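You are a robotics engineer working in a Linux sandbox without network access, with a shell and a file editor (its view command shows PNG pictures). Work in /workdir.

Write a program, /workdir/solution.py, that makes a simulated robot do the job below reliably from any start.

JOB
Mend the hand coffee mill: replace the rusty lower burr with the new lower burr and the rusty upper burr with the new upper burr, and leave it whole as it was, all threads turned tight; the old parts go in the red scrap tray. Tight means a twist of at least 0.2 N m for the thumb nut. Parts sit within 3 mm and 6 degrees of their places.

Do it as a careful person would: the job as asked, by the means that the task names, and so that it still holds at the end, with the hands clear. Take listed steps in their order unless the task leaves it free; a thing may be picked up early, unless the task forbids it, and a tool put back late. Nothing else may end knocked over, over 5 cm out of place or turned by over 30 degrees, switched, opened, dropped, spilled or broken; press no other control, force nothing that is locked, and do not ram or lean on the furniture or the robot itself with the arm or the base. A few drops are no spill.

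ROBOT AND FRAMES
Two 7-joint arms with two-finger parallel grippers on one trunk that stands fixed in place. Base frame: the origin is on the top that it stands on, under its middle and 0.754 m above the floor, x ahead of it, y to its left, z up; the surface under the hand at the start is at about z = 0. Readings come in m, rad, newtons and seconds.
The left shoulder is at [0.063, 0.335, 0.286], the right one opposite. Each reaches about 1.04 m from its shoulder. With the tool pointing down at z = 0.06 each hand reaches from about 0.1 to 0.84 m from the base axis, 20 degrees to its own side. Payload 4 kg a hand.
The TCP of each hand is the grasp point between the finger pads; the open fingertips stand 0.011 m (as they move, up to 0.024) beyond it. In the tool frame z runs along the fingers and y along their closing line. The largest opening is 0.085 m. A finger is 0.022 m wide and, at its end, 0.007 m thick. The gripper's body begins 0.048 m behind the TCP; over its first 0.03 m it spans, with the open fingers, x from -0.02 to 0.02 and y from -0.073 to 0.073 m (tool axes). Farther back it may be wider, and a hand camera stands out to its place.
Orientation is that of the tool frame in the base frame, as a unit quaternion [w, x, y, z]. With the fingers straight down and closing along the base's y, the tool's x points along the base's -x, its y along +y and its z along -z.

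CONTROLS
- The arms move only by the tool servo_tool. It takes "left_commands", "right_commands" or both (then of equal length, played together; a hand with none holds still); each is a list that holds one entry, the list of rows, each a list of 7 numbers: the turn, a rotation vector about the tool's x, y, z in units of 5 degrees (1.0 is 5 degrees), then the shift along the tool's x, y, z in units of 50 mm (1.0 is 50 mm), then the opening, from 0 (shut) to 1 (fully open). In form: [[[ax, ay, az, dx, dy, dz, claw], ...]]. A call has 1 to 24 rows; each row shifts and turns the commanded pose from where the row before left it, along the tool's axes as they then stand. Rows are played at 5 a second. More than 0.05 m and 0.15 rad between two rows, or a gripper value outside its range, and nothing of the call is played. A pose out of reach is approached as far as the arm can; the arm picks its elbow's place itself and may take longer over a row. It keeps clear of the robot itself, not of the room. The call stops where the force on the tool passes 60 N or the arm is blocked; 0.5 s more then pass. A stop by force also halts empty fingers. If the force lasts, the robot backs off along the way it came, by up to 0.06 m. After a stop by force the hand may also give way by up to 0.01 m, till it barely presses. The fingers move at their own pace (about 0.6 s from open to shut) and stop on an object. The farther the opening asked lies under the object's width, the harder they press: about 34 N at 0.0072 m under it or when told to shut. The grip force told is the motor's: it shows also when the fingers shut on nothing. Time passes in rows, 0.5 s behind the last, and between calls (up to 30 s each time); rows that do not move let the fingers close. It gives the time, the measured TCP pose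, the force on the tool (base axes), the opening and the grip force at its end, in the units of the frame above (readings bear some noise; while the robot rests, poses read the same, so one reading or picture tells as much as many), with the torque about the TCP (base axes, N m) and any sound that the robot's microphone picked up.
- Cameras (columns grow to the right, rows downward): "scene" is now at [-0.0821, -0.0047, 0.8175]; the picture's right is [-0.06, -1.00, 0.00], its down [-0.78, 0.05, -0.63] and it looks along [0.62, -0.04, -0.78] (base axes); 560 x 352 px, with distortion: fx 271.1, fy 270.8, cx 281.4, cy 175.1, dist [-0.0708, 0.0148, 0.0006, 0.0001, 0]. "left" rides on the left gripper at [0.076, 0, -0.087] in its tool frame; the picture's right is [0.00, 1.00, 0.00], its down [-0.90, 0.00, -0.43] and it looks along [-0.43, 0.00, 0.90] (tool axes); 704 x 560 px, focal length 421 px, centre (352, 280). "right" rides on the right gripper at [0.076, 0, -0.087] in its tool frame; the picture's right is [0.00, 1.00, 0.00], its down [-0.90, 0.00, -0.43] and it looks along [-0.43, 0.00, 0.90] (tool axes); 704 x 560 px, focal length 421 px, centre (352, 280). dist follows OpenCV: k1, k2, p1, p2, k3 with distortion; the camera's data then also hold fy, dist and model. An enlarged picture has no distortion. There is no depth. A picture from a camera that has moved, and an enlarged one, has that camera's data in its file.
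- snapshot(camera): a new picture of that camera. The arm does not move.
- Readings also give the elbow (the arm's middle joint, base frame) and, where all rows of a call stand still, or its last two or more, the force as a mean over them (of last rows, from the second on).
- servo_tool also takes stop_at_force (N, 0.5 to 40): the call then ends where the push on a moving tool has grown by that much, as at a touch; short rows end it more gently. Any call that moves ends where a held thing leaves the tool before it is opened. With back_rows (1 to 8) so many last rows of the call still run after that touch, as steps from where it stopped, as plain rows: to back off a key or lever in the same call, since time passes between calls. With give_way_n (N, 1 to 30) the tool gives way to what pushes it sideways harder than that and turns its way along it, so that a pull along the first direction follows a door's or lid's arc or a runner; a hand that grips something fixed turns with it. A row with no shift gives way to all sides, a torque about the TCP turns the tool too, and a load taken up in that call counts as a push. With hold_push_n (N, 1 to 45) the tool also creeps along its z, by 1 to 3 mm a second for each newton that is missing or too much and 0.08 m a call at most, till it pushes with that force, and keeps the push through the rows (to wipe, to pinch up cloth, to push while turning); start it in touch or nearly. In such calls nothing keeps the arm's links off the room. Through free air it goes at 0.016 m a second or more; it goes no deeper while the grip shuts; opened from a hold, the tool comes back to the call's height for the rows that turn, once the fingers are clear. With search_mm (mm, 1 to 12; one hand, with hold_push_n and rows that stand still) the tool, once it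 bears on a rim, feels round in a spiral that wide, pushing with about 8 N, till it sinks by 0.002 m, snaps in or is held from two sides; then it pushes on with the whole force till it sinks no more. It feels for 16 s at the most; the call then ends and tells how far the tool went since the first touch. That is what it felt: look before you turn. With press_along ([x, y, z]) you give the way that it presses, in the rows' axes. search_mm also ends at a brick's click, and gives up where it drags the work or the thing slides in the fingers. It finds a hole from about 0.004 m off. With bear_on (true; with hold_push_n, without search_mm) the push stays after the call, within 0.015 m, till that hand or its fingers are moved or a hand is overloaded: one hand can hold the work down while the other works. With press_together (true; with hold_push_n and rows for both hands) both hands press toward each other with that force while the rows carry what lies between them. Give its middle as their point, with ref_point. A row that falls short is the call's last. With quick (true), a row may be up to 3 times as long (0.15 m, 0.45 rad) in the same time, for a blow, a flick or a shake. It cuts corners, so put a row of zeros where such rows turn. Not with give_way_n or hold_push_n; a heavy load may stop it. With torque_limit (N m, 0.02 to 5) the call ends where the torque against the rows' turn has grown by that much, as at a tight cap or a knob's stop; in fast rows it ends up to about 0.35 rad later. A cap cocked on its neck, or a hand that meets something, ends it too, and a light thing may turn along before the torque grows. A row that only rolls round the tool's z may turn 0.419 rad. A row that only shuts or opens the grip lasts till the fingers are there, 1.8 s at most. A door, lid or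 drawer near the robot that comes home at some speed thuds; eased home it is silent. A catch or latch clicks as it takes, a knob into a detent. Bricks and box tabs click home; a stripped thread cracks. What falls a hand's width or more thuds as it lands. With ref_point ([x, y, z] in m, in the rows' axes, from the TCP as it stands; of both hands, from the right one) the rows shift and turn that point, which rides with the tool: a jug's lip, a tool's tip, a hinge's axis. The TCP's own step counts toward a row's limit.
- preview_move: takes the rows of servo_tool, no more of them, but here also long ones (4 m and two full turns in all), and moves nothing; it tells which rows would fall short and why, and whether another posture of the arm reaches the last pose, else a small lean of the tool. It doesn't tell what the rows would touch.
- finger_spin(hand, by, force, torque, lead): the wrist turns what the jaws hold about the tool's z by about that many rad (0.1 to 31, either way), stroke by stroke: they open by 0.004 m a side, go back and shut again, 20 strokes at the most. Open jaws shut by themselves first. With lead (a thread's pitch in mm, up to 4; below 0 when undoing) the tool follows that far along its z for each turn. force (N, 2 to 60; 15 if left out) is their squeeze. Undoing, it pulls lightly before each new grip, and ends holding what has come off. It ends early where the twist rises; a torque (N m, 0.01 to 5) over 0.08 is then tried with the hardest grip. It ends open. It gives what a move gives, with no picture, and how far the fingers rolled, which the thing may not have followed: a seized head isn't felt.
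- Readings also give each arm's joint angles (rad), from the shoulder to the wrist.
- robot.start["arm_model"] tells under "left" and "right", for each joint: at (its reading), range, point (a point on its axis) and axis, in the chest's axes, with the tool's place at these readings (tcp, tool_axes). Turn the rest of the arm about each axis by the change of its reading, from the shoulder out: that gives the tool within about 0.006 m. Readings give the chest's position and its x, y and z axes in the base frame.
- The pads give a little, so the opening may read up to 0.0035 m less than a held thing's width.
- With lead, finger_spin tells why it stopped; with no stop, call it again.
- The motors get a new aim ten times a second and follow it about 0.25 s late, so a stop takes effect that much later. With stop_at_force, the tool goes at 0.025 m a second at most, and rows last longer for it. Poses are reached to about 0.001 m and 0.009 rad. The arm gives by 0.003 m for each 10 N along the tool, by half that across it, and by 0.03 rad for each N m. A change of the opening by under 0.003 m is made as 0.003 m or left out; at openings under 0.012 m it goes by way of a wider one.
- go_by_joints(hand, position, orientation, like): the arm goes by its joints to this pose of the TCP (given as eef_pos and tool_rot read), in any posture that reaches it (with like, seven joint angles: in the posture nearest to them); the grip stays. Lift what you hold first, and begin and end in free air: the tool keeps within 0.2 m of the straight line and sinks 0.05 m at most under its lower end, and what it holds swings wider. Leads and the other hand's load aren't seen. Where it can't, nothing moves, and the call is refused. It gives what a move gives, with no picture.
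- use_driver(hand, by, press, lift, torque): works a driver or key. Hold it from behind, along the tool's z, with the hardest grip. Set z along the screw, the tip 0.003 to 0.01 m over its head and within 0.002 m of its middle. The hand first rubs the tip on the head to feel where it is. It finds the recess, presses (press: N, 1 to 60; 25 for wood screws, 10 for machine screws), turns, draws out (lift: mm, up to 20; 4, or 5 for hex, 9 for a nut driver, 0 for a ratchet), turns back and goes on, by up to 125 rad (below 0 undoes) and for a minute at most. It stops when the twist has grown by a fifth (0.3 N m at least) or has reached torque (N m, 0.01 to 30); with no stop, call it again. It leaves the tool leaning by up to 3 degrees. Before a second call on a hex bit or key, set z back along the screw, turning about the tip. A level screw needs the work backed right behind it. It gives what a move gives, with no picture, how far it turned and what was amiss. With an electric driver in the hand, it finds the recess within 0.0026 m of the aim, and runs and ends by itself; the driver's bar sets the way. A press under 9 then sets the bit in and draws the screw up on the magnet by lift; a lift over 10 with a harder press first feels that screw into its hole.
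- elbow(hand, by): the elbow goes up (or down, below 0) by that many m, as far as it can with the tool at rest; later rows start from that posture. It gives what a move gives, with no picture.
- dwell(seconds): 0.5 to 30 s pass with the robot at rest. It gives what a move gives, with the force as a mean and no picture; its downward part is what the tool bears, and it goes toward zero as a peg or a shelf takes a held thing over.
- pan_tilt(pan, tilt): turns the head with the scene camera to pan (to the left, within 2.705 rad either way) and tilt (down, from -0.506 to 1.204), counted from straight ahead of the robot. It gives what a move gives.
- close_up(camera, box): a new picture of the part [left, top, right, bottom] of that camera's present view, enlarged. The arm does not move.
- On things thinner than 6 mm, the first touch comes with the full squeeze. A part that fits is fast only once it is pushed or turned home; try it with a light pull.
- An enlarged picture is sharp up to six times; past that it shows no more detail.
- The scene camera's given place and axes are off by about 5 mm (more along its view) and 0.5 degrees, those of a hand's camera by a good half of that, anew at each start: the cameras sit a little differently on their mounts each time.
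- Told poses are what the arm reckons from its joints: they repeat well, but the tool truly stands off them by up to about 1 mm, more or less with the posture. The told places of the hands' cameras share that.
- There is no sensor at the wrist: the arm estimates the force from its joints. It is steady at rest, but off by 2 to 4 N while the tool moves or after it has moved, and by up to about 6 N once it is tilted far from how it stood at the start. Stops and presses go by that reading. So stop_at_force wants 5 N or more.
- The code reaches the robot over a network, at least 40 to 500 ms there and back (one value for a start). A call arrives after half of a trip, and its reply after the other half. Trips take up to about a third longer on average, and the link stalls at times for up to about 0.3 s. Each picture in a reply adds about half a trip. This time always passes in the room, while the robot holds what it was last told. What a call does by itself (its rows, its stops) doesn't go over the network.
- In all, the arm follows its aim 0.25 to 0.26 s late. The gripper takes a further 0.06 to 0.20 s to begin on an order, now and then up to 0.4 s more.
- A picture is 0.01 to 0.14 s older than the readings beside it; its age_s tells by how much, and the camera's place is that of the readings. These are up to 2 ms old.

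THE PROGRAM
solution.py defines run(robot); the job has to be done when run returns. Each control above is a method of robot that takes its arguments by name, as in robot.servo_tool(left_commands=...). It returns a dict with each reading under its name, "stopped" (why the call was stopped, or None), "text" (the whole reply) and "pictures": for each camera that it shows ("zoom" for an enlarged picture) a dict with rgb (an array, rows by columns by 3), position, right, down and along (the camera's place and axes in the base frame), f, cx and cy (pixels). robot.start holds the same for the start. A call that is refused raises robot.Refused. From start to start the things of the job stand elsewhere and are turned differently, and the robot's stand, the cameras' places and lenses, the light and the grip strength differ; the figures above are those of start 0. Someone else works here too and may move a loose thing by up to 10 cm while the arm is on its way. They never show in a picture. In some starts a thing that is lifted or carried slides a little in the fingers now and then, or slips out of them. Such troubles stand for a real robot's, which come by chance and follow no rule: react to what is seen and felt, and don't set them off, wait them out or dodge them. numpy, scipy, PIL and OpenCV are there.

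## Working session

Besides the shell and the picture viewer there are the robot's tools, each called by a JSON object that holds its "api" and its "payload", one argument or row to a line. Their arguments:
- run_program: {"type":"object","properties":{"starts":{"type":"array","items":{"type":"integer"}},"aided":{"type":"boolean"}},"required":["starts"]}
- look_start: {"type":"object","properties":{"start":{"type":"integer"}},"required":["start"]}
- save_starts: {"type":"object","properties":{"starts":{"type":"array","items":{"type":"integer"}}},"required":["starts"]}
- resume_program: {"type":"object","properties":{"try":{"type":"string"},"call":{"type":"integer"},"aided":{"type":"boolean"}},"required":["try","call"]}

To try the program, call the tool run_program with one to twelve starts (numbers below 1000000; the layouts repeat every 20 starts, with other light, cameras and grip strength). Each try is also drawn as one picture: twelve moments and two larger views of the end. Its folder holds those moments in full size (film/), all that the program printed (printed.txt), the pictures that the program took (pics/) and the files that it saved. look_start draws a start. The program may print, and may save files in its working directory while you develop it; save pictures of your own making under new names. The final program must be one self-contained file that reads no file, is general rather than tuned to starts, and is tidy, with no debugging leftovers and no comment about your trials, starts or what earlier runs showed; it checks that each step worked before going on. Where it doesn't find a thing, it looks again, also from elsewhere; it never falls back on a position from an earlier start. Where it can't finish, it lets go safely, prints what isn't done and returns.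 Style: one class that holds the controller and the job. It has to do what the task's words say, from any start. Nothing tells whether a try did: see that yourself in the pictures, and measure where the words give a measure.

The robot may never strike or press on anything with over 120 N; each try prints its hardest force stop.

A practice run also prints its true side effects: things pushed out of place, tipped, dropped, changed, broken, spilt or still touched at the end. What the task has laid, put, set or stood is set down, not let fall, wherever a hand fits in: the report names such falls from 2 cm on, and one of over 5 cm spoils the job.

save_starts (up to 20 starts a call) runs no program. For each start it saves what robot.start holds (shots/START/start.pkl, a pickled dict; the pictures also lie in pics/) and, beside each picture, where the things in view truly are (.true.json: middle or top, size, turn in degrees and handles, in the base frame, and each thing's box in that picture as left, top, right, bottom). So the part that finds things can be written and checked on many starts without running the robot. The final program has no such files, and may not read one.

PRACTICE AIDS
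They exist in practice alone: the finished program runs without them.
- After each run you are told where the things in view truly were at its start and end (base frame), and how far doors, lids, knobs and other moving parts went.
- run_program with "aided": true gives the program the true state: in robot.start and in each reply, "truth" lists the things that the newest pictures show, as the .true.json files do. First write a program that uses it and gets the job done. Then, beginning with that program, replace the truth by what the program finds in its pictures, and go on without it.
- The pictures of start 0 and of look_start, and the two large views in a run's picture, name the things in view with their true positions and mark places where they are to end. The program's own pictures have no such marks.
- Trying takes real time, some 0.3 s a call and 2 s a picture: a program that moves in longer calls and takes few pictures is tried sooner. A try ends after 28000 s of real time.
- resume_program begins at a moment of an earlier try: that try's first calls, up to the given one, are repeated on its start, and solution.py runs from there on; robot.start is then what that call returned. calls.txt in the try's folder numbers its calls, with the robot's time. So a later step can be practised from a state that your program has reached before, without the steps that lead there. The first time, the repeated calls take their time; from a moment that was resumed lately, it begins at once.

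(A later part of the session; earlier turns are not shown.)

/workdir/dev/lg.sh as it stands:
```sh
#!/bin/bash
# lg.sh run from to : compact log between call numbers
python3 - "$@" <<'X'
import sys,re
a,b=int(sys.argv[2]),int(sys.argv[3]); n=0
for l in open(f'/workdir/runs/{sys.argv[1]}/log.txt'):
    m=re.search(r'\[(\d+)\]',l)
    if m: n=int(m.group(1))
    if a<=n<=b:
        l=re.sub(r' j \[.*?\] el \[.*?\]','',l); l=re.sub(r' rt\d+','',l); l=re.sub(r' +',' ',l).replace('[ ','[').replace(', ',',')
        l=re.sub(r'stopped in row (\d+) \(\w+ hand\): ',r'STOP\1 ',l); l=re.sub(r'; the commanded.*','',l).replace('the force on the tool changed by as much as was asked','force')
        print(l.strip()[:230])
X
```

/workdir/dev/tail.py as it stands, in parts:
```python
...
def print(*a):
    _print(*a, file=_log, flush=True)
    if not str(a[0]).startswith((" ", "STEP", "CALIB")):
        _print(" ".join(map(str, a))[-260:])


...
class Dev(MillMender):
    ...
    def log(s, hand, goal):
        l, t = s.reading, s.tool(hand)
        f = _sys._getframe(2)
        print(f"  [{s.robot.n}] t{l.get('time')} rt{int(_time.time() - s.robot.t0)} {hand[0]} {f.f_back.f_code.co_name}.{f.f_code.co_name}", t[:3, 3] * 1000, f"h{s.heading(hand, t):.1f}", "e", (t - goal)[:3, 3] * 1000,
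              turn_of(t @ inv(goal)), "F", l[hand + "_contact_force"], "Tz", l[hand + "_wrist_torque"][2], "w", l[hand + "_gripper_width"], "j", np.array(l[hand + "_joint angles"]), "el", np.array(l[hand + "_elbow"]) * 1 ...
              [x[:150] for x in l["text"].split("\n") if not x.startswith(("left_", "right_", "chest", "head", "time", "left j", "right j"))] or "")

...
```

```bash
cd /workdir; for s in 1 3 4 12 14 58; do echo == $s; grep -E "DROPPED|RIG|RECOV|Mishap|crank True" runs/026_start$s/log.txt | cut -c1-150 | sed 's/\[(.*//' ; done; grep -B3 "Mishap: the right hand" runs/026_start58/log.txt | cut -c1-420 | tail -12
```

```text
== 1
DROPPED crank right 0 5  TRUE [0.656, 0.242, 0.023] [-0.022, 0.067] yaw -137.0 tilt 140
== 3
DROPPED crank right 0 9  TRUE [0.601, 0.172, 0.041] [0.015, 0.066] yaw 81.0 tilt 88
Mishap: the right hand did not get where it should.
LIES [236] crank True 80 [598.4 172.3  13. ] lean 3.3 yaw -10.7 
LIES [260] crank True 80 [475.2 229.   11.5] lean 5.4 yaw -0.3 
LIES [286] crank True 0 [456.5 171.1  11.5] lean 2.6 yaw 135.6 
RECOVERED crank done  TRUE [0.487, 0.139, 0.033] [0.009, 0.057] yaw -44.0 tilt 2
DROPPED crank left 0 30  TRUE [0.565, 0.176, 0.024] [-0.013, 0.061] yaw -101.0 tilt 163
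LIES [423] crank True 160 [566.2 178.6  12.8] lean 4.3 yaw -99.6 
Mishap: the fingers met something above the crank.
LIES [435] crank True 160 [566.3 178.9  13. ] lean 4.4 yaw -99.6 
Mishap: the fingers met something above the crank.
LIES [447] crank True 160 [566.2 178.8  13.3] lean 4.1 yaw -99.6 
Mishap: the fingers met something above the crank.
LIES [464] crank True 160 [566.1 178.7  12.5] lean 4.5 yaw -99.7 
Mishap: the fingers met something above the crank.
LIES [475] crank True 160 [565.8 177.2  10.4] lean 4.2 yaw -99.8 
Mishap: the fingers met something above the crank.
LIES [487] crank True 160 [566.2 178.8  12.6] lean 4.6 yaw -99.7 
Mishap: the fingers met something above the crank.
LIES [506] crank True 160 [566.5 179.   13.8] lean 4.2 yaw -99.7 
Mishap: the fingers met something above the crank.
LIES [523] crank True 160 [566.3 178.9  13.2] lean 4.4 yaw -99.7 
Mishap: the fingers met something above the crank.
RECOVERED crank failed  TRUE [0.566, 0.176, 0.024] [-0.013, 0.061] yaw -99.0 tilt 163
== 4
Mishap: the thumb nut slipped out of the fingers.
DROPPED crank right 0 1  TRUE [0.5, 0.146, 0.027] [-0.015, 0.069] yaw -90.0 tilt 155
Mishap: the fingers did not close on the crank.
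Mishap: the fingers did not close on the crank.
Mishap: the fingers did not close on the crank.
Mishap: the fingers did not close on the crank.
LIES [320] crank True 160 [501.6 145.7  15.8] lean 5.2 yaw -89.6 
LIES [348] crank True 160 [425.1 284.2  11.6] lean 0.6 yaw -89.8 
LIES [372] crank True 80 [421.4 298.   13.7] lean 3.9 yaw -128.5 
Mishap: the crank slipped out of the fingers.
LIES [396] crank True 0 [433.  249.1  12.1] lean 2.1 yaw 102.9 
RECOVERED crank done  TRUE [0.443, 0.207, 0.033] [0.009, 0.057] yaw -77.0 tilt 2
DROPPED crank left 0 17  TRUE [0.456, 0.226, 0.025] [0.005, 0.044] yaw 91.0 tilt 76
Mishap: the fingers did not close on the crank.
Mishap: the fingers did not close on the crank.
RECOVERED crank done  TRUE [0.456, 0.226, 0.025] [0.005, 0.044] yaw 91.0 tilt 76
RIG FAILED the fingers met something above the crank
LIES [500] crank True 80 [455.6 225.4  12. ] lean 4.3 yaw -178.8 
LIES [524] crank True 0 [454.4 156.6  12.6] lean 2.4 yaw -44.9 
RECOVERED crank done  TRUE [0.504, 0.064, 0.245] [0.221, 0.268] yaw 91.0 tilt 2
== 12
DROPPED crank right 51 6  TRUE [0.483, 0.013, 0.224] [0.17, 0.278] yaw 51.0 tilt 48
Mishap: the right hand did not get where it should.
== 14
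DROPPED crank right 0 10  TRUE [0.45, 0.197, 0.025] [0.005, 0.044] yaw 87.0 tilt 76
Mishap: the fingers did not close on the crank.
Mishap: the fingers did not close on the crank.
Mishap: the fingers did not close on the crank.
LIES [166] crank True 80 [449.4 195.1  12.6] lean 4.1 yaw 177.1 
LIES [191] crank True 0 [464.6 162.1  12.4] lean 3.2 yaw -45.0 
RECOVERED crank done  TRUE [0.434, 0.194, 0.033] [0.009, 0.057] yaw 135.0 tilt 2
DROPPED crank left 0 8  TRUE [0.414, 0.135, 0.023] [0.007, 0.039] yaw 32.0 tilt 87
Mishap: the fingers did not close on the crank.
Mishap: the fingers did not close on the crank.
Mishap: the fingers did not close on the crank.
Mishap: the fingers did not close on the crank.
Mishap: the crank could not be measured.
LIES [413] crank True 80 [415.7 132.7  12.1] lean 5.4 yaw 121.9 
LIES [444] crank True 0 [465.  163.3  13.1] lean 2.4 yaw -43.3 
RECOVERED crank done  TRUE [0.433, 0.193, 0.033] [0.009, 0.057] yaw 136.0 tilt 2
DROPPED crank left 15 4  TRUE [0.491, 0.192, 0.025] [0.005, 0.044] yaw -66.0 tilt 76
LIES [525] crank True 80 [490.2 191.4  11.2] lean 5.1 yaw -155.5 
LIES [557] crank True 80 [405.9 283.4  13. ] lean 5.8 yaw -134.3 
LIES [583] crank True 0 [424.7 263.3  12.4] lean 2.7 yaw 88.7 
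RECOVERED crank done  TRUE [0.504, 0.064, 0.244] [0.22, 0.269] yaw 91.0 tilt 3
== 58
DROPPED crank right 26 19  TRUE [0.396, 0.203, 0.033] [0.009, 0.057] yaw -68.0 tilt 2
LIES [227] crank True 0 [379.5 244.4  13.7] lean 2.9 yaw 111.7 
RECOVERED crank done  TRUE [0.396, 0.203, 0.033] [0.009, 0.057] yaw -68.0 tilt 2
DROPPED crank left 10 26  TRUE [0.423, 0.2, 0.025] [0.005, 0.044] yaw -48.0 tilt 76
Mishap: the right hand did not get where it should.
Mishap: the right hand did not get where it should.
LIES [361] crank True 80 [420.5 201.7  13.5] lean 4.5 yaw -137.0 
Mishap: the crank slipped out of the fingers.
LIES [434] crank True 80 [411.  142.9  12. ] lean 0.6 yaw -102.7 
LIES [455] crank True 80 [402.9 282.9  12.1] lean 4.0 yaw -135.4 
Mishap: the crank slipped out of the fingers.
LIES [472] crank True 80 [394.3 277.2  12.4] lean 3.5 yaw -138.7 
LIES [500] crank True 80 [465.1 202.6  13.8] lean 4.9 yaw 45.4 
Mishap: the crank slipped out of the fingers.
LIES [528] crank True 0 [484.5 179.9  13.5] lean 3.2 yaw -51.2 
RECOVERED crank done  TRUE [0.457, 0.214, 0.033] [0.009, 0.057] yaw 128.0 tilt 2
DROPPED crank left 0 32  TRUE [0.474, 0.213, 0.025] [0.005, 0.044] yaw -68.0 tilt 76
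Mishap: the right hand did not get where it should.
Mishap: the right hand did not get where it should.
Mishap: the crank could not be measured.
Mishap: the right hand did not get where it should.
Mishap: the right hand did not get where it should.
Mishap: the right hand did not get where it should.
Mishap: the right hand did not get where it should.
Mishap: the right hand did not get where it should.
RECOVERED crank failed  TRUE [0.474, 0.213, 0.025] [0.005, 0.044] yaw -68.0 tilt 76
  [794] t2334.2 rt3201 r travel.move [172.5   4.1 322.2] h11.3 e [32.4 -4.3 10.2] [-0.7  4.8 11.3] F [0.7, -0.7, 0.7] Tz 0.22 w 0.036 j [-0.2 -0.4 -1.7  2.   0.6  1.  -1.7] el [-11.7 -31.4  66.7] ["right hand out of reach, approached as far as the arm can: row 1 (row 1: the arm would meet the robot's body; short by 0.017 m and 0.105 rad)"]
Mishap: the right hand did not get where it should.
--
  [831] t2451.0 rt3347 r swing.swing [171.1   9.2 321.9] h11.0 e [31.9 -3.7  9.9] [-0.4  4.7 11. ] F [0.2, -2.5, 0.4] Tz 0.41 w 0.036 j [ 1.1  0.3 -1.   2.   1.   1.5 -2.3] el [ 11.5 -23.1  69.1] ["right hand out of reach, approached as far as the arm can: row 5 (row 5: the arm would meet the robot's body; short by 0.016 m and 0.105 rad)"]
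  [831] t2451.0 rt3347 r look_at.travel [171.1   9.2 321.9] h11.0 e [31.9 -3.7  9.9] [-0.4  4.7 11. ] F [0.2, -2.5, 0.4] Tz 0.41 w 0.036 j [ 1.1  0.3 -1.   2.   1.   1.5 -2.3] el [ 11.5 -23.1  69.1] ["right hand out of reach, approached as far as the arm can: row 5 (row 5: the arm would meet the robot's body; short by 0.016 m and 0.105 rad)"]
  [832] t2451.8 rt3347 r travel.move [171.3   8.9 321.7] h11.1 e [32.1 -4.   9.7] [-0.5  4.8 11.1] F [0.1, -2.5, 0.4] Tz 0.42 w 0.036 j [ 1.1  0.3 -1.   2.   1.   1.5 -2.3] el [ 11.5 -23.1  69.1] ["right hand out of reach, approached as far as the arm can: row 1 (row 1: the arm would meet the robot's body; short by 0.017 m and 0.105 rad)"]
Mishap: the right hand did not get where it should.
--
  [869] t2568.8 rt3490 r swing.swing [170.9   9.4 322.6] h11.1 e [31.4 -3.7 10.6] [-0.2  4.6 11.1] F [-1.2, -0.8, -0.6] Tz 0.02 w 0.036 j [ 1.1  0.3 -1.   2.   1.   1.5 -2.3] el [ 11.5 -23.2  69.1] ["right hand out of reach, approached as far as the arm can: row 5 (row 5: the arm would meet the robot's body; short by 0.016 m and 0.105 rad)"]
  [869] t2568.8 rt3490 r look_at.travel [170.9   9.4 322.6] h11.1 e [31.4 -3.7 10.6] [-0.2  4.6 11.1] F [-1.2, -0.8, -0.6] Tz 0.02 w 0.036 j [ 1.1  0.3 -1.   2.   1.   1.5 -2.3] el [ 11.5 -23.2  69.1] ["right hand out of reach, approached as far as the arm can: row 5 (row 5: the arm would meet the robot's body; short by 0.016 m and 0.105 rad)"]
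  [870] t2569.7 rt3491 r travel.move [171.1   9.1 322.4] h11.2 e [31.6 -4.  10.4] [-0.4  4.7 11.2] F [-1.2, -0.8, -0.5] Tz 0.01 w 0.036 j [ 1.1  0.3 -1.   2.   1.   1.5 -2.3] el [ 11.5 -23.2  69.1] ["right hand out of reach, approached as far as the arm can: row 1 (row 1: the arm would meet the robot's body; short by 0.017 m and 0.105 rad)"]
Mishap: the right hand did not get where it should.
```

```bash
cd /workdir; python3 - <<'X'
import glob,re,collections,numpy as np
D=collections.defaultdict(list)
for f in sorted(glob.glob('runs/019*/log.txt')+glob.glob('runs/02[345]*/log.txt')):
    if '1000' in f: continue
    best={}
    for l in open(f):
        m=re.match(r' FIT \[(\d+)\] (.*?) sup (\S+) col (\S+).*?\[\s*(\S+)\s+(\S+)\s+(\S+?)\s*\] lean (\S+)',l)
        if m:
            n,name,sup,col,x,y,z,lean=m.groups(); z=float(z)
            k=(int(n),name)
            if k not in best or float(sup)>best[k][0]: best[k]=(float(sup),float(col),z,f[5:-8],int(n))
    for (n,name),v in best.items():
        D[name,'bench' if v[2]<40 and name!='base' else 'held' if v[2]>255 else 'mill'].append(v)
for k,v in sorted(D.items()):
    s=sorted(x[0] for x in v); c=sorted(x[1] for x in v if x[0]>=0.45)
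    print(k,len(v),'sup',[x for x in s if x>0.33][:9],'med',np.median(s),'col',c[:5])
X
grep -h "FIT.* crank sup" runs/026_start{4,14,58}/log.txt | awk '$5>=0.43 && $5<0.7' | cut -c1-75 | awk '{print $5,$7,$8,$9,$10,$11}' | tr '\n' ';' | cut -c1-2500
```

```text
('base', 'mill') 94 sup [0.53, 0.54, 0.55, 0.55, 0.55, 0.56, 0.56, 0.56, 0.56] med 0.63 col [0.0, 0.08, 0.08, 0.09, 0.11]
('crank', 'bench') 114 sup [0.8, 0.8, 0.8, 0.81, 0.82, 0.82, 0.82, 0.82, 0.82] med 0.86 col [1.0, 1.0, 1.0, 1.0, 1.0]
('crank', 'held') 101 sup [0.62, 0.68, 0.68, 0.7, 0.72, 0.72, 0.73, 0.74, 0.74] med 0.81 col [0.7, 0.94, 1.0, 1.0, 1.0]
('crank', 'mill') 113 sup [0.64, 0.68, 0.69, 0.69, 0.72, 0.73, 0.73, 0.73, 0.73] med 0.78 col [0.89, 0.89, 0.93, 0.93, 0.94]
('hopper', 'bench') 96 sup [0.81, 0.82, 0.82, 0.82, 0.82, 0.82, 0.82, 0.82, 0.83] med 0.89 col [0.55, 0.58, 0.6, 0.66, 0.66]
('hopper', 'held') 94 sup [0.88, 0.88, 0.89, 0.89, 0.89, 0.89, 0.89, 0.89, 0.89] med 0.92 col [0.57, 0.58, 0.58, 0.59, 0.61]
('hopper', 'mill') 584 sup [0.7, 0.72, 0.75, 0.75, 0.75, 0.75, 0.75, 0.75, 0.76] med 0.86 col [0.41, 0.41, 0.43, 0.44, 0.46]
('housing', 'bench') 73 sup [0.8, 0.8, 0.8, 0.81, 0.81, 0.81, 0.81, 0.82, 0.82] med 0.85 col [0.83, 0.83, 0.83, 0.84, 0.84]
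('housing', 'held') 87 sup [0.74, 0.76, 0.77, 0.78, 0.78, 0.78, 0.78, 0.78, 0.78] med 0.83 col [0.83, 0.83, 0.89, 0.89, 0.89]
('housing', 'mill') 142 sup [0.73, 0.74, 0.74, 0.74, 0.75, 0.76, 0.76, 0.76, 0.76] med 0.83 col [0.36, 0.38, 0.38, 0.38, 0.38]
('new lower burr', 'bench') 93 sup [0.56, 0.57, 0.57, 0.58, 0.58, 0.58, 0.59, 0.59, 0.59] med 0.74 col [0.78, 1.0, 1.0, 1.0, 1.0]
('new lower burr', 'held') 22 sup [0.91, 0.92, 0.93, 0.93, 0.93, 0.93, 0.94, 0.94, 0.94] med 0.95 col [1.0, 1.0, 1.0, 1.0, 1.0]
('new lower burr', 'mill') 31 sup [0.65, 0.73, 0.74, 0.77, 0.78, 0.8, 0.8, 0.8, 0.81] med 0.85 col [0.83, 0.96, 1.0, 1.0, 1.0]
('new upper burr', 'bench') 75 sup [0.53, 0.57, 0.58, 0.59, 0.59, 0.63, 0.63, 0.65, 0.77] med 0.85 col [0.92, 0.96, 0.96, 0.96, 1.0]
('new upper burr', 'held') 22 sup [0.83, 0.86, 0.88, 0.88, 0.89, 0.89, 0.9, 0.9, 0.9] med 0.91 col [1.0, 1.0, 1.0, 1.0, 1.0]
('new upper burr', 'mill') 30 sup [0.71, 0.73, 0.73, 0.73, 0.73, 0.73, 0.74, 0.74, 0.75] med 0.78 col [0.92, 1.0, 1.0, 1.0, 1.0]
('rusty lower burr', 'bench') 22 sup [0.91, 0.91, 0.91, 0.91, 0.91, 0.92, 0.92, 0.92, 0.93] med 0.93 col [0.0, 0.0, 0.0, 0.0, 0.0]
('rusty lower burr', 'held') 22 sup [0.81, 0.86, 0.86, 0.87, 0.87, 0.87, 0.88, 0.89, 0.89] med 0.9 col [1.0, 1.0, 1.0, 1.0, 1.0]
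('rusty lower burr', 'mill') 22 sup [0.85, 0.85, 0.86, 0.86, 0.86, 0.86, 0.87, 0.87, 0.87] med 0.87 col [0.08, 0.12, 0.12, 0.12, 0.13]
('rusty upper burr', 'bench') 23 sup [0.92, 0.94, 0.94, 0.95, 0.95, 0.95, 0.95, 0.96, 0.96] med 0.96 col [0.03, 0.06, 0.08, 0.08, 0.08]
('rusty upper burr', 'held') 24 sup [0.9, 0.9, 0.9, 0.91, 0.91, 0.91, 0.91, 0.91, 0.92] med 0.93 col [1.0, 1.0, 1.0, 1.0, 1.0]
('rusty upper burr', 'mill') 23 sup [0.85, 0.85, 0.85, 0.85, 0.85, 0.85, 0.86, 0.86, 0.86] med 0.87 col [0.0, 0.0, 0.0, 0.01, 0.02]
('thumb nut', 'bench') 113 sup [0.34, 0.34, 0.38, 0.38, 0.38, 0.41, 0.42, 0.48, 0.48] med 0.81 col [0.89, 0.89, 0.89, 0.89, 0.89]
('thumb nut', 'held') 72 sup [0.6, 0.72, 0.73, 0.73, 0.73, 0.74, 0.74, 0.75, 0.75] med 0.79 col [0.89, 0.94, 0.94, 0.94, 0.94]
('thumb nut', 'mill') 113 sup [0.44, 0.48, 0.48, 0.76, 0.77, 0.78, 0.79, 0.8, 0.8] med 0.82 col [0.67, 0.78, 1.0, 1.0, 1.0]
('tray', 'bench') 92 sup [0.35, 0.44, 0.47, 0.47, 0.49, 0.51, 0.53, 0.56, 0.58] med 0.72 col [0.29, 0.32, 0.33, 0.45, 0.57]
0.47 0.13 [505.2 23.2 224.1] lean;0.43 0.00 [504.4 23.3 224.1] lean;0.45 0.00 [504.5 23.2 224.1] lean;0.47 0.00 [504.7 23.4 223.9] lean;0.45 0.00 [505.3 23.4 224.2] lean;0.46 0.00 [505. 23.8 223.9] lean;0.48 0.00 [505.1 23.7 224.1] lean;0.44 0.00 [505. 20.1 223.9] lean;0.43 1.00 [572.4 -44.4 12. ];0.46 0.00 [504.8 23.8 224. ];0.48 0.00 [505.1 23.6 224.1] lean;0.47 0.00 [505.1 23.4 224.1] lean;0.45 0.00 [505.3 23.2 224.1] lean;0.69 1.00 [444.7 263.2 267.2] lean;0.47 0.00 [505.2 20.1 224. ];0.47 0.03 [504.8 20.1 224. ];0.53 0.17 [504.8 23.9 224. ];0.46 0.00 [504.3 23.3 224.1] lean;0.47 0.00 [504.9 19.8 224. ];0.47 0.00 [494.7 17.2 223.7] lean;0.44 0.06 [486.4 8.4 223.9] lean;0.51 1.00 [471.9 182.9 11.9] lean;0.52 0.94 [473.3 179.6 11.3] lean;0.51 1.00 [473.5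 184.5 12. ];0.46 0.00 [505.5 19.9 224. ];0.51 0.00 [504.8 23.5 223.9] lean;0.50 0.00 [504.2 24.5 224. ];0.46 0.00 [505.2 23. 224.1] lean;0.47 0.00 [505. 23.2 224. ];0.48 0.00 [504.7 23.2 224.1] lean;0.44 0.00 [505.3 23.2 224.1] lean;0.50 0.00 [505.3 22.9 224. ];0.45 0.00 [504.9 23. 224.1] lean;0.48 0.00 [505.6 23. 224.1] lean;0.44 0.00 [505.7 22.8 224.1] lean;0.46 0.00 [505.7 23.2 224. ];0.48 0.00 [505.5 23.2 224.1] lean;0.43 0.00 [505.7 23. 224. ];0.43 0.00 [505.5 23. 224.2] lean;0.46 0.00 [505.5 22.9 224.2] lean;0.49 0.00 [505.4 23. 224.1] lean;0.45 0.00 [506. 24.1 223.9] lean;0.47 0.00 [505.6 23.4 224.1] lean;0.45 0.00 [505.9 23. 224.2] lean;0.44 0.00 [505.7 23. 224.2] lean;0.43 0.00 [505.7 22.9 224. ];0.45 0.00 [505.6 23.1 224.1] lean;0.43 0.22 [505.4 22.9 224.3] lean;0.69 0.99 [446.8 263.7 264.1] lean;0.43 0.00 [504.5 21.4 224. ];0.44 0.00 [504.6 24.6 224.1] lean;0.49 0.00 [504.7 21.3 223.8] lean;0.43 0.00 [504. 25.1 224.1] lean;0.43 0.78 [ 443.9 -392.1 0.1];0.44 0.00 [504.7 21.4 224. ];0.43 0.00 [504. 25.1 224. ];0.45 0.05 [504.6 21.5 224. ];
```

```bash
cd /workdir; dev/lg.sh 026_start58 361 376 | cut -c1-190; echo; dev/lg.sh 026_start58 455 467 | cut -c1-190; echo;  dev/lg.sh 026_start58 500 521 | cut -c1-190; echo; dev/lg.sh 026_start4 372 390 | cut -c1-190
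```

```text
[362] t1127.5 r look_at.travel [364.8 -2.4 312.2] h70.1 e [0.2 -0.6 0.2] [0.1 0.1 0.1] F [-0.8,-1.1,1.1] Tz -0.09 w 0.0182
LIES [361] crank True 80 [420.5 201.7 13.5] lean 4.5 yaw -137.0 [(0.4,0,132),(0.62,80,-137),(0.4,160,-119)] cpu 4 TRUE [0.423,0.2,0.025] [0.005,0.044] yaw -48.0 tilt 76
[364] t1139.4 r stand_by.travel [450. -369.6 359.8] h60.0 e [0. 0.4 -0.2] [-0. 0.2 -0. ] F [0.1,0.2,-2.3] Tz 0.1 w 0.0182
[366] t1143.0 l close_in.travel [447.4 171.2 309.9] h-137.0 e [-0.3 -0.2 -0.1] [0.1 0.1 0. ] F [0.9,-1.5,1.8] Tz -0.28 w 0.0182
[367] t1152.6 l travel.move [447.7 172. 88.3] h-137.0 e [-0. 0.6 -1.1] [-0. 0.1 0. ] F [1.0,-1.9,1.6] Tz -0.17 w 0.0399
[368] t1156.5 l close_in.feel [446.8 171.7 43.6] h-137.0 e [-0.9 0.3 -0.8] [-0. 0.1 0. ] F [1.1,-1.0,0.9] Tz -0.11 w 0.0399
[369] t1157.7 l grip.fingers [447.1 171.7 43.9] h-137.0 e [-0.6 0.3 -0.5] [0. 0. 0.1] F [1.8,-0.8,1.3] Tz -0.14 w 0.0261
[370] t1159.6 l lift.feel [447.5 172.3 71.8] h-137.0 e [-0.2 0.9 -1.1] [0. 0. 0.1] F [-0.6,-0.8,-1.8] Tz -0.18 w 0.0261
[371] t1163.0 l travel.move [447.5 172.3 212.9] h-136.9 e [-0.2 0.9 -97.1] [0.1 -0.1 0.2] F [1.6,-1.2,0.9] Tz -0.3 w 0.0 ['STOP5 the held thing left the tool
Mishap: the crank slipped out of the fingers.
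[372] t1164.0 l back_off.fingers [447.6 172.1 212.9] h-137.0 e [0.1 -0.2 0. ] [0. 0.1 -0.1] F [1.2,-1.2,0.5] Tz -0.22 w 0.0099
[373] t1166.3 l back_off.feel [447.3 172.5 253.5] h-136.8 e [-0.2 0.2 0.6] [-0.1 0.1 0. ] F [-0.8,-2.0,0.4] Tz -0.19 w 0.0099
[374] t1167.5 l travel.move [447.6 173.2 310.8] h-136.9 e [0.1 0.9 0.8] [0. 0. 0.] F [0.2,-1.2,0.4] Tz -0.27 w 0.0099
[376] t1170.7 l look_at.travel [428.8 222.4 408.3] h-90.0 e [-0.1 -0.4 -0.1] [-0.1 0.1 -0. ] F [1.3,-1.6,0.0] Tz -0.28 w 0.0099

[456] t1399.5 l look_at.travel [411.3 485.8 309.9] h-89.9 e [-0.2 0.4 -0.8] [0.1 0.3 0.1] F [0.8,-2.1,0.8] Tz -0.08 w 0.0403
LIES [455] crank True 80 [402.9 282.9 12.1] lean 4.0 yaw -135.4 [(0.37,0,163),(0.55,80,-135),(0.43,160,90)] cpu 4 TRUE [0.404,0.283,0.025] [0.005,0.044] yaw -46.0 tilt 76
[459] t1409.2 l close_in.travel [420.3 243.9 309.3] h-135.4 e [-0.4 0.6 -0.7] [-0. 0.1 -0. ] F [1.6,0.1,0.4] Tz 0.0 w 0.0403
[460] t1419.0 l travel.move [420.8 243.8 87. ] h-135.4 e [0.1 0.5 0.1] [-0.1 0.2 -0. ] F [0.3,0.2,0.3] Tz 0.04 w 0.0403
[461] t1422.8 l close_in.feel [422.1 244.6 42. ] h-135.4 e [1.4 1.3 0.1] [-0.1 0.2 -0. ] F [-1.2,1.1,2.6] Tz -0.07 w 0.0403
[462] t1424.1 l grip.fingers [421.9 244.7 42. ] h-135.4 e [1.2 1.4 0.1] [-0.2 0.2 -0. ] F [-1.5,1.2,2.6] Tz -0.07 w 0.0261
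[463] t1425.8 l lift.feel [421.2 244.4 64.4] h-135.4 e [0.5 1.1 1.3] [-0.2 0.2 -0. ] F [2.6,1.4,-1.2] Tz 0.06 w 0.0145
[464] t1428.0 l travel.move [421.1 244.4 64.1] h-135.4 e [0.4 1.1 -245.9] [-0.1 0.2 -0. ] F [2.6,1.4,-1.2] Tz 0.06 w 0.0 ['STOP1 the held thing left the tool
Mishap: the crank slipped out of the fingers.
[465] t1429.0 l back_off.fingers [421.1 244.4 64.1] h-135.4 e [0. 0. 0.] [0. 0. -0.] F [2.7,1.2,-1.1] Tz 0.06 w 0.0099
[466] t1431.3 l back_off.feel [420.5 244.3 104.7] h-135.4 e [-0.6 -0.1 0.6] [-0.1 -0.1 0. ] F [1.1,0.5,-0.2] Tz 0.11 w 0.0099
[467] t1433.1 l travel.move [419.8 244.6 310.5] h-135.4 e [-1.3 0.2 0.5] [-0.1 -0.1 0. ] F [0.1,-0.8,-0.8] Tz -0.02 w 0.0099

[501] t1526.9 l look_at.travel [471.2 406.6 311.1] h-90.2 e [0.2 0.1 0.4] [-0. -0. -0.2] F [0.4,-2.4,1.2] Tz -0.22 w 0.0393
LIES [500] crank True 80 [465.1 202.6 13.8] lean 4.9 yaw 45.4 [(0.34,0,135),(0.52,80,45),(0.43,160,-128)] cpu 4 TRUE [0.465,0.201,0.025] [0.005,0.044] yaw 135.0 tilt 76
[506] t1543.2 l close_in.travel [447.1 241.1 310.2] h45.5 e [0.6 -0.4 0.2] [0. -0.1 0. ] F [0.6,0.8,0.1] Tz -0.05 w 0.0393
[507] t1552.6 l travel.move [445.7 241.3 89.3] h45.4 e [-0.8 -0.2 0.2] [-0.1 -0.1 -0.1] F [-0.7,-0.5,1.7] Tz -0.12 w 0.0393
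[508] t1556.4 l close_in.feel [445.9 240.6 44.8] h45.4 e [-0.6 -0.9 0.7] [-0.1 -0.1 -0.1] F [1.4,-0.6,1.3] Tz -0.2 w 0.0393
[509] t1557.7 l grip.fingers [445.7 240.6 44.8] h45.3 e [-0.8 -0.9 0.7] [0. -0.1 -0.1] F [1.3,-0.5,1.2] Tz -0.21 w 0.0257
[510] t1559.3 l lift.feel [446.2 240.4 65. ] h45.3 e [-0.3 -1.1 1.1] [0. -0.1 -0.1] F [0.4,-1.9,-1.2] Tz -0.21 w 0.0257
[511] t1563.2 l travel.move [445.6 240.9 284.4] h45.3 e [-0.9 -0.6 -25.6] [0.1 -0.4 -0.1] F [-0.7,-0.3,-0.1] Tz -0.1 w 0.0 ['heard: thud','STOP9 the held thing left the tool
Mishap: the crank slipped out of the fingers.
[512] t1564.3 l back_off.fingers [445.9 240.6 284.5] h45.5 e [0.3 -0.3 0.1] [-0. 0.1 0.1] F [0.1,-1.1,-0.6] Tz -0.19 w 0.0099
[513] t1566.7 l back_off.feel [445.9 241.1 324.9] h45.5 e [0.3 0.2 0.5] [-0.1 0.1 0.2] F [1.3,0.1,0.8] Tz -0.22 w 0.0099
[517] t1577.3 l look_at.travel [466.1 204.6 408.5] h-89.7 e [0.6 -0. 0.1] [0. -0.1 0.3] F [0.5,-1.8,1.1] Tz -0.16 w 0.0099
[519] t1580.4 l travel.move [457.3 221. 374.3] h-89.8 e [0.2 -0. -0.1] [-0.2 -0.1 0.2] F [0.9,-1.2,1.3] Tz -0.01 w 0.0099
[521] t1583.4 l look_at.travel [457.2 401.5 310.5] h-89.9 e [0.1 0.1 -0.2] [-0.1 0.1 0.1] F [1.7,-3.1,0.3] Tz -0.3 w 0.0099
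LIES [520] crank False 0 [480.1 156.7 12. ] lean 0.0 yaw -51.2 [(0.44,0,147),(0.52,80,-130),(0.39,160,-46)] cpu 4 TRUE [0.457,0.214,0.033] [0.009,0.057] yaw 128.0 tilt 2

[373] t821.5 l look_at.travel [418.7 511.1 310.3] h-90.1 e [-0.3 0.4 -0.1] [0.1 0.2 -0.1] F [1.1,-0.9,0.9] Tz -0.19 w 0.0279
[374] t822.3 l travel.move [419.4 511.5 310.5] h-90.0 e [0.4 0.8 0.1] [-0. -0.1 0. ] F [2.8,1.0,0.7] Tz -0.47 w 0.0279
LIES [372] crank True 80 [421.4 298. 13.7] lean 3.9 yaw -128.5 [(0.45,0,37),(0.57,80,90),(0.45,160,2)] cpu 4 TRUE [0.422,0.298,0.025] [0.005,0.044] yaw -40.0 tilt 76
[377] t832.2 l close_in.travel [443.8 261. 310.3] h-128.4 e [0.1 0.1 0.3] [-0.2 -0.2 0.1] F [1.7,1.8,0.4] Tz -0.1 w 0.0279
[378] t841.7 l travel.move [443.2 261.2 88. ] h-128.4 e [-0.5 0.3 -0.9] [-0.1 -0.1 0.1] F [2.2,2.2,1.6] Tz 0.04 w 0.04
[379] t845.5 l close_in.feel [443.2 262.6 42.7] h-128.4 e [-0.5 1.7 -1.2] [-0.1 -0.1 0.1] F [1.3,0.8,0.1] Tz -0.06 w 0.04
[380] t846.6 l grip.fingers [443.2 262.6 42.8] h-128.4 e [-0.5 1.7 -1.1] [-0.1 -0.1 0.1] F [1.0,0.6,0.9] Tz -0.04 w 0.026
[381] t848.0 l lift.feel [442.9 262.5 62.6] h-128.4 e [-0.8 1.6 -1.3] [-0.2 -0.1 0.1] F [2.9,0.7,-2.2] Tz 0.07 w 0.026
[382] t852.6 l travel.move [442.7 262.6 309.3] h-128.4 e [-1. 1.7 -0.7] [-0.2 -0.1 0.1] F [2.7,0.6,-2.0] Tz -0.09 w 0.026
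[384] t857.7 l put.travel [439.8 180.7 309.7] h-179.3 e [0.4 0. -0.3] [-0.1 0. 0. ] F [2.7,0.6,-0.5] Tz -0.02 w 0.026
FIT [386] crank sup 0.69 col 1.00 [444.7 263.2 267.2] lean 26.8 yaw 90.1 moved [-1. -0.6 -0.3] TRUE [0.435,0.22,0.286] [0.26,0.312] yaw -90.0 tilt 27
[387] t860.5 l travel.move [439.6 180.7 317.7] h-179.3 e [0.2 0. -0.1] [0.1 -0.1 -0. ] F [1.6,0.8,-1.8] Tz -0.07 w 0.026
[388] t861.3 l set_down.travel [440.4 182. 317.1] h-178.8 e [-0.4 -0.2 -0.4] [0.1 0.3 0. ] F [1.5,0.3,-1.4] Tz -0.06 w 0.026
[389] t863.3 l travel.move [440.9 182.1 278.2] h-178.8 e [0.1 -0.1 174. ] [1. -22.3 0.3] F [2.0,1.1,-0.3] Tz 0.03 w 0.0 ['heard: thud','STOP5 the held thing left the tool
Mishap: the crank slipped out of the fingers.
[390] t864.3 l back_off.fingers [440.7 182. 278.3] h-178.8 e [-0.2 -0.1 0.1] [-0. -0. -0.] F [1.9,1.2,-0.1] Tz 0.05 w 0.0099
```

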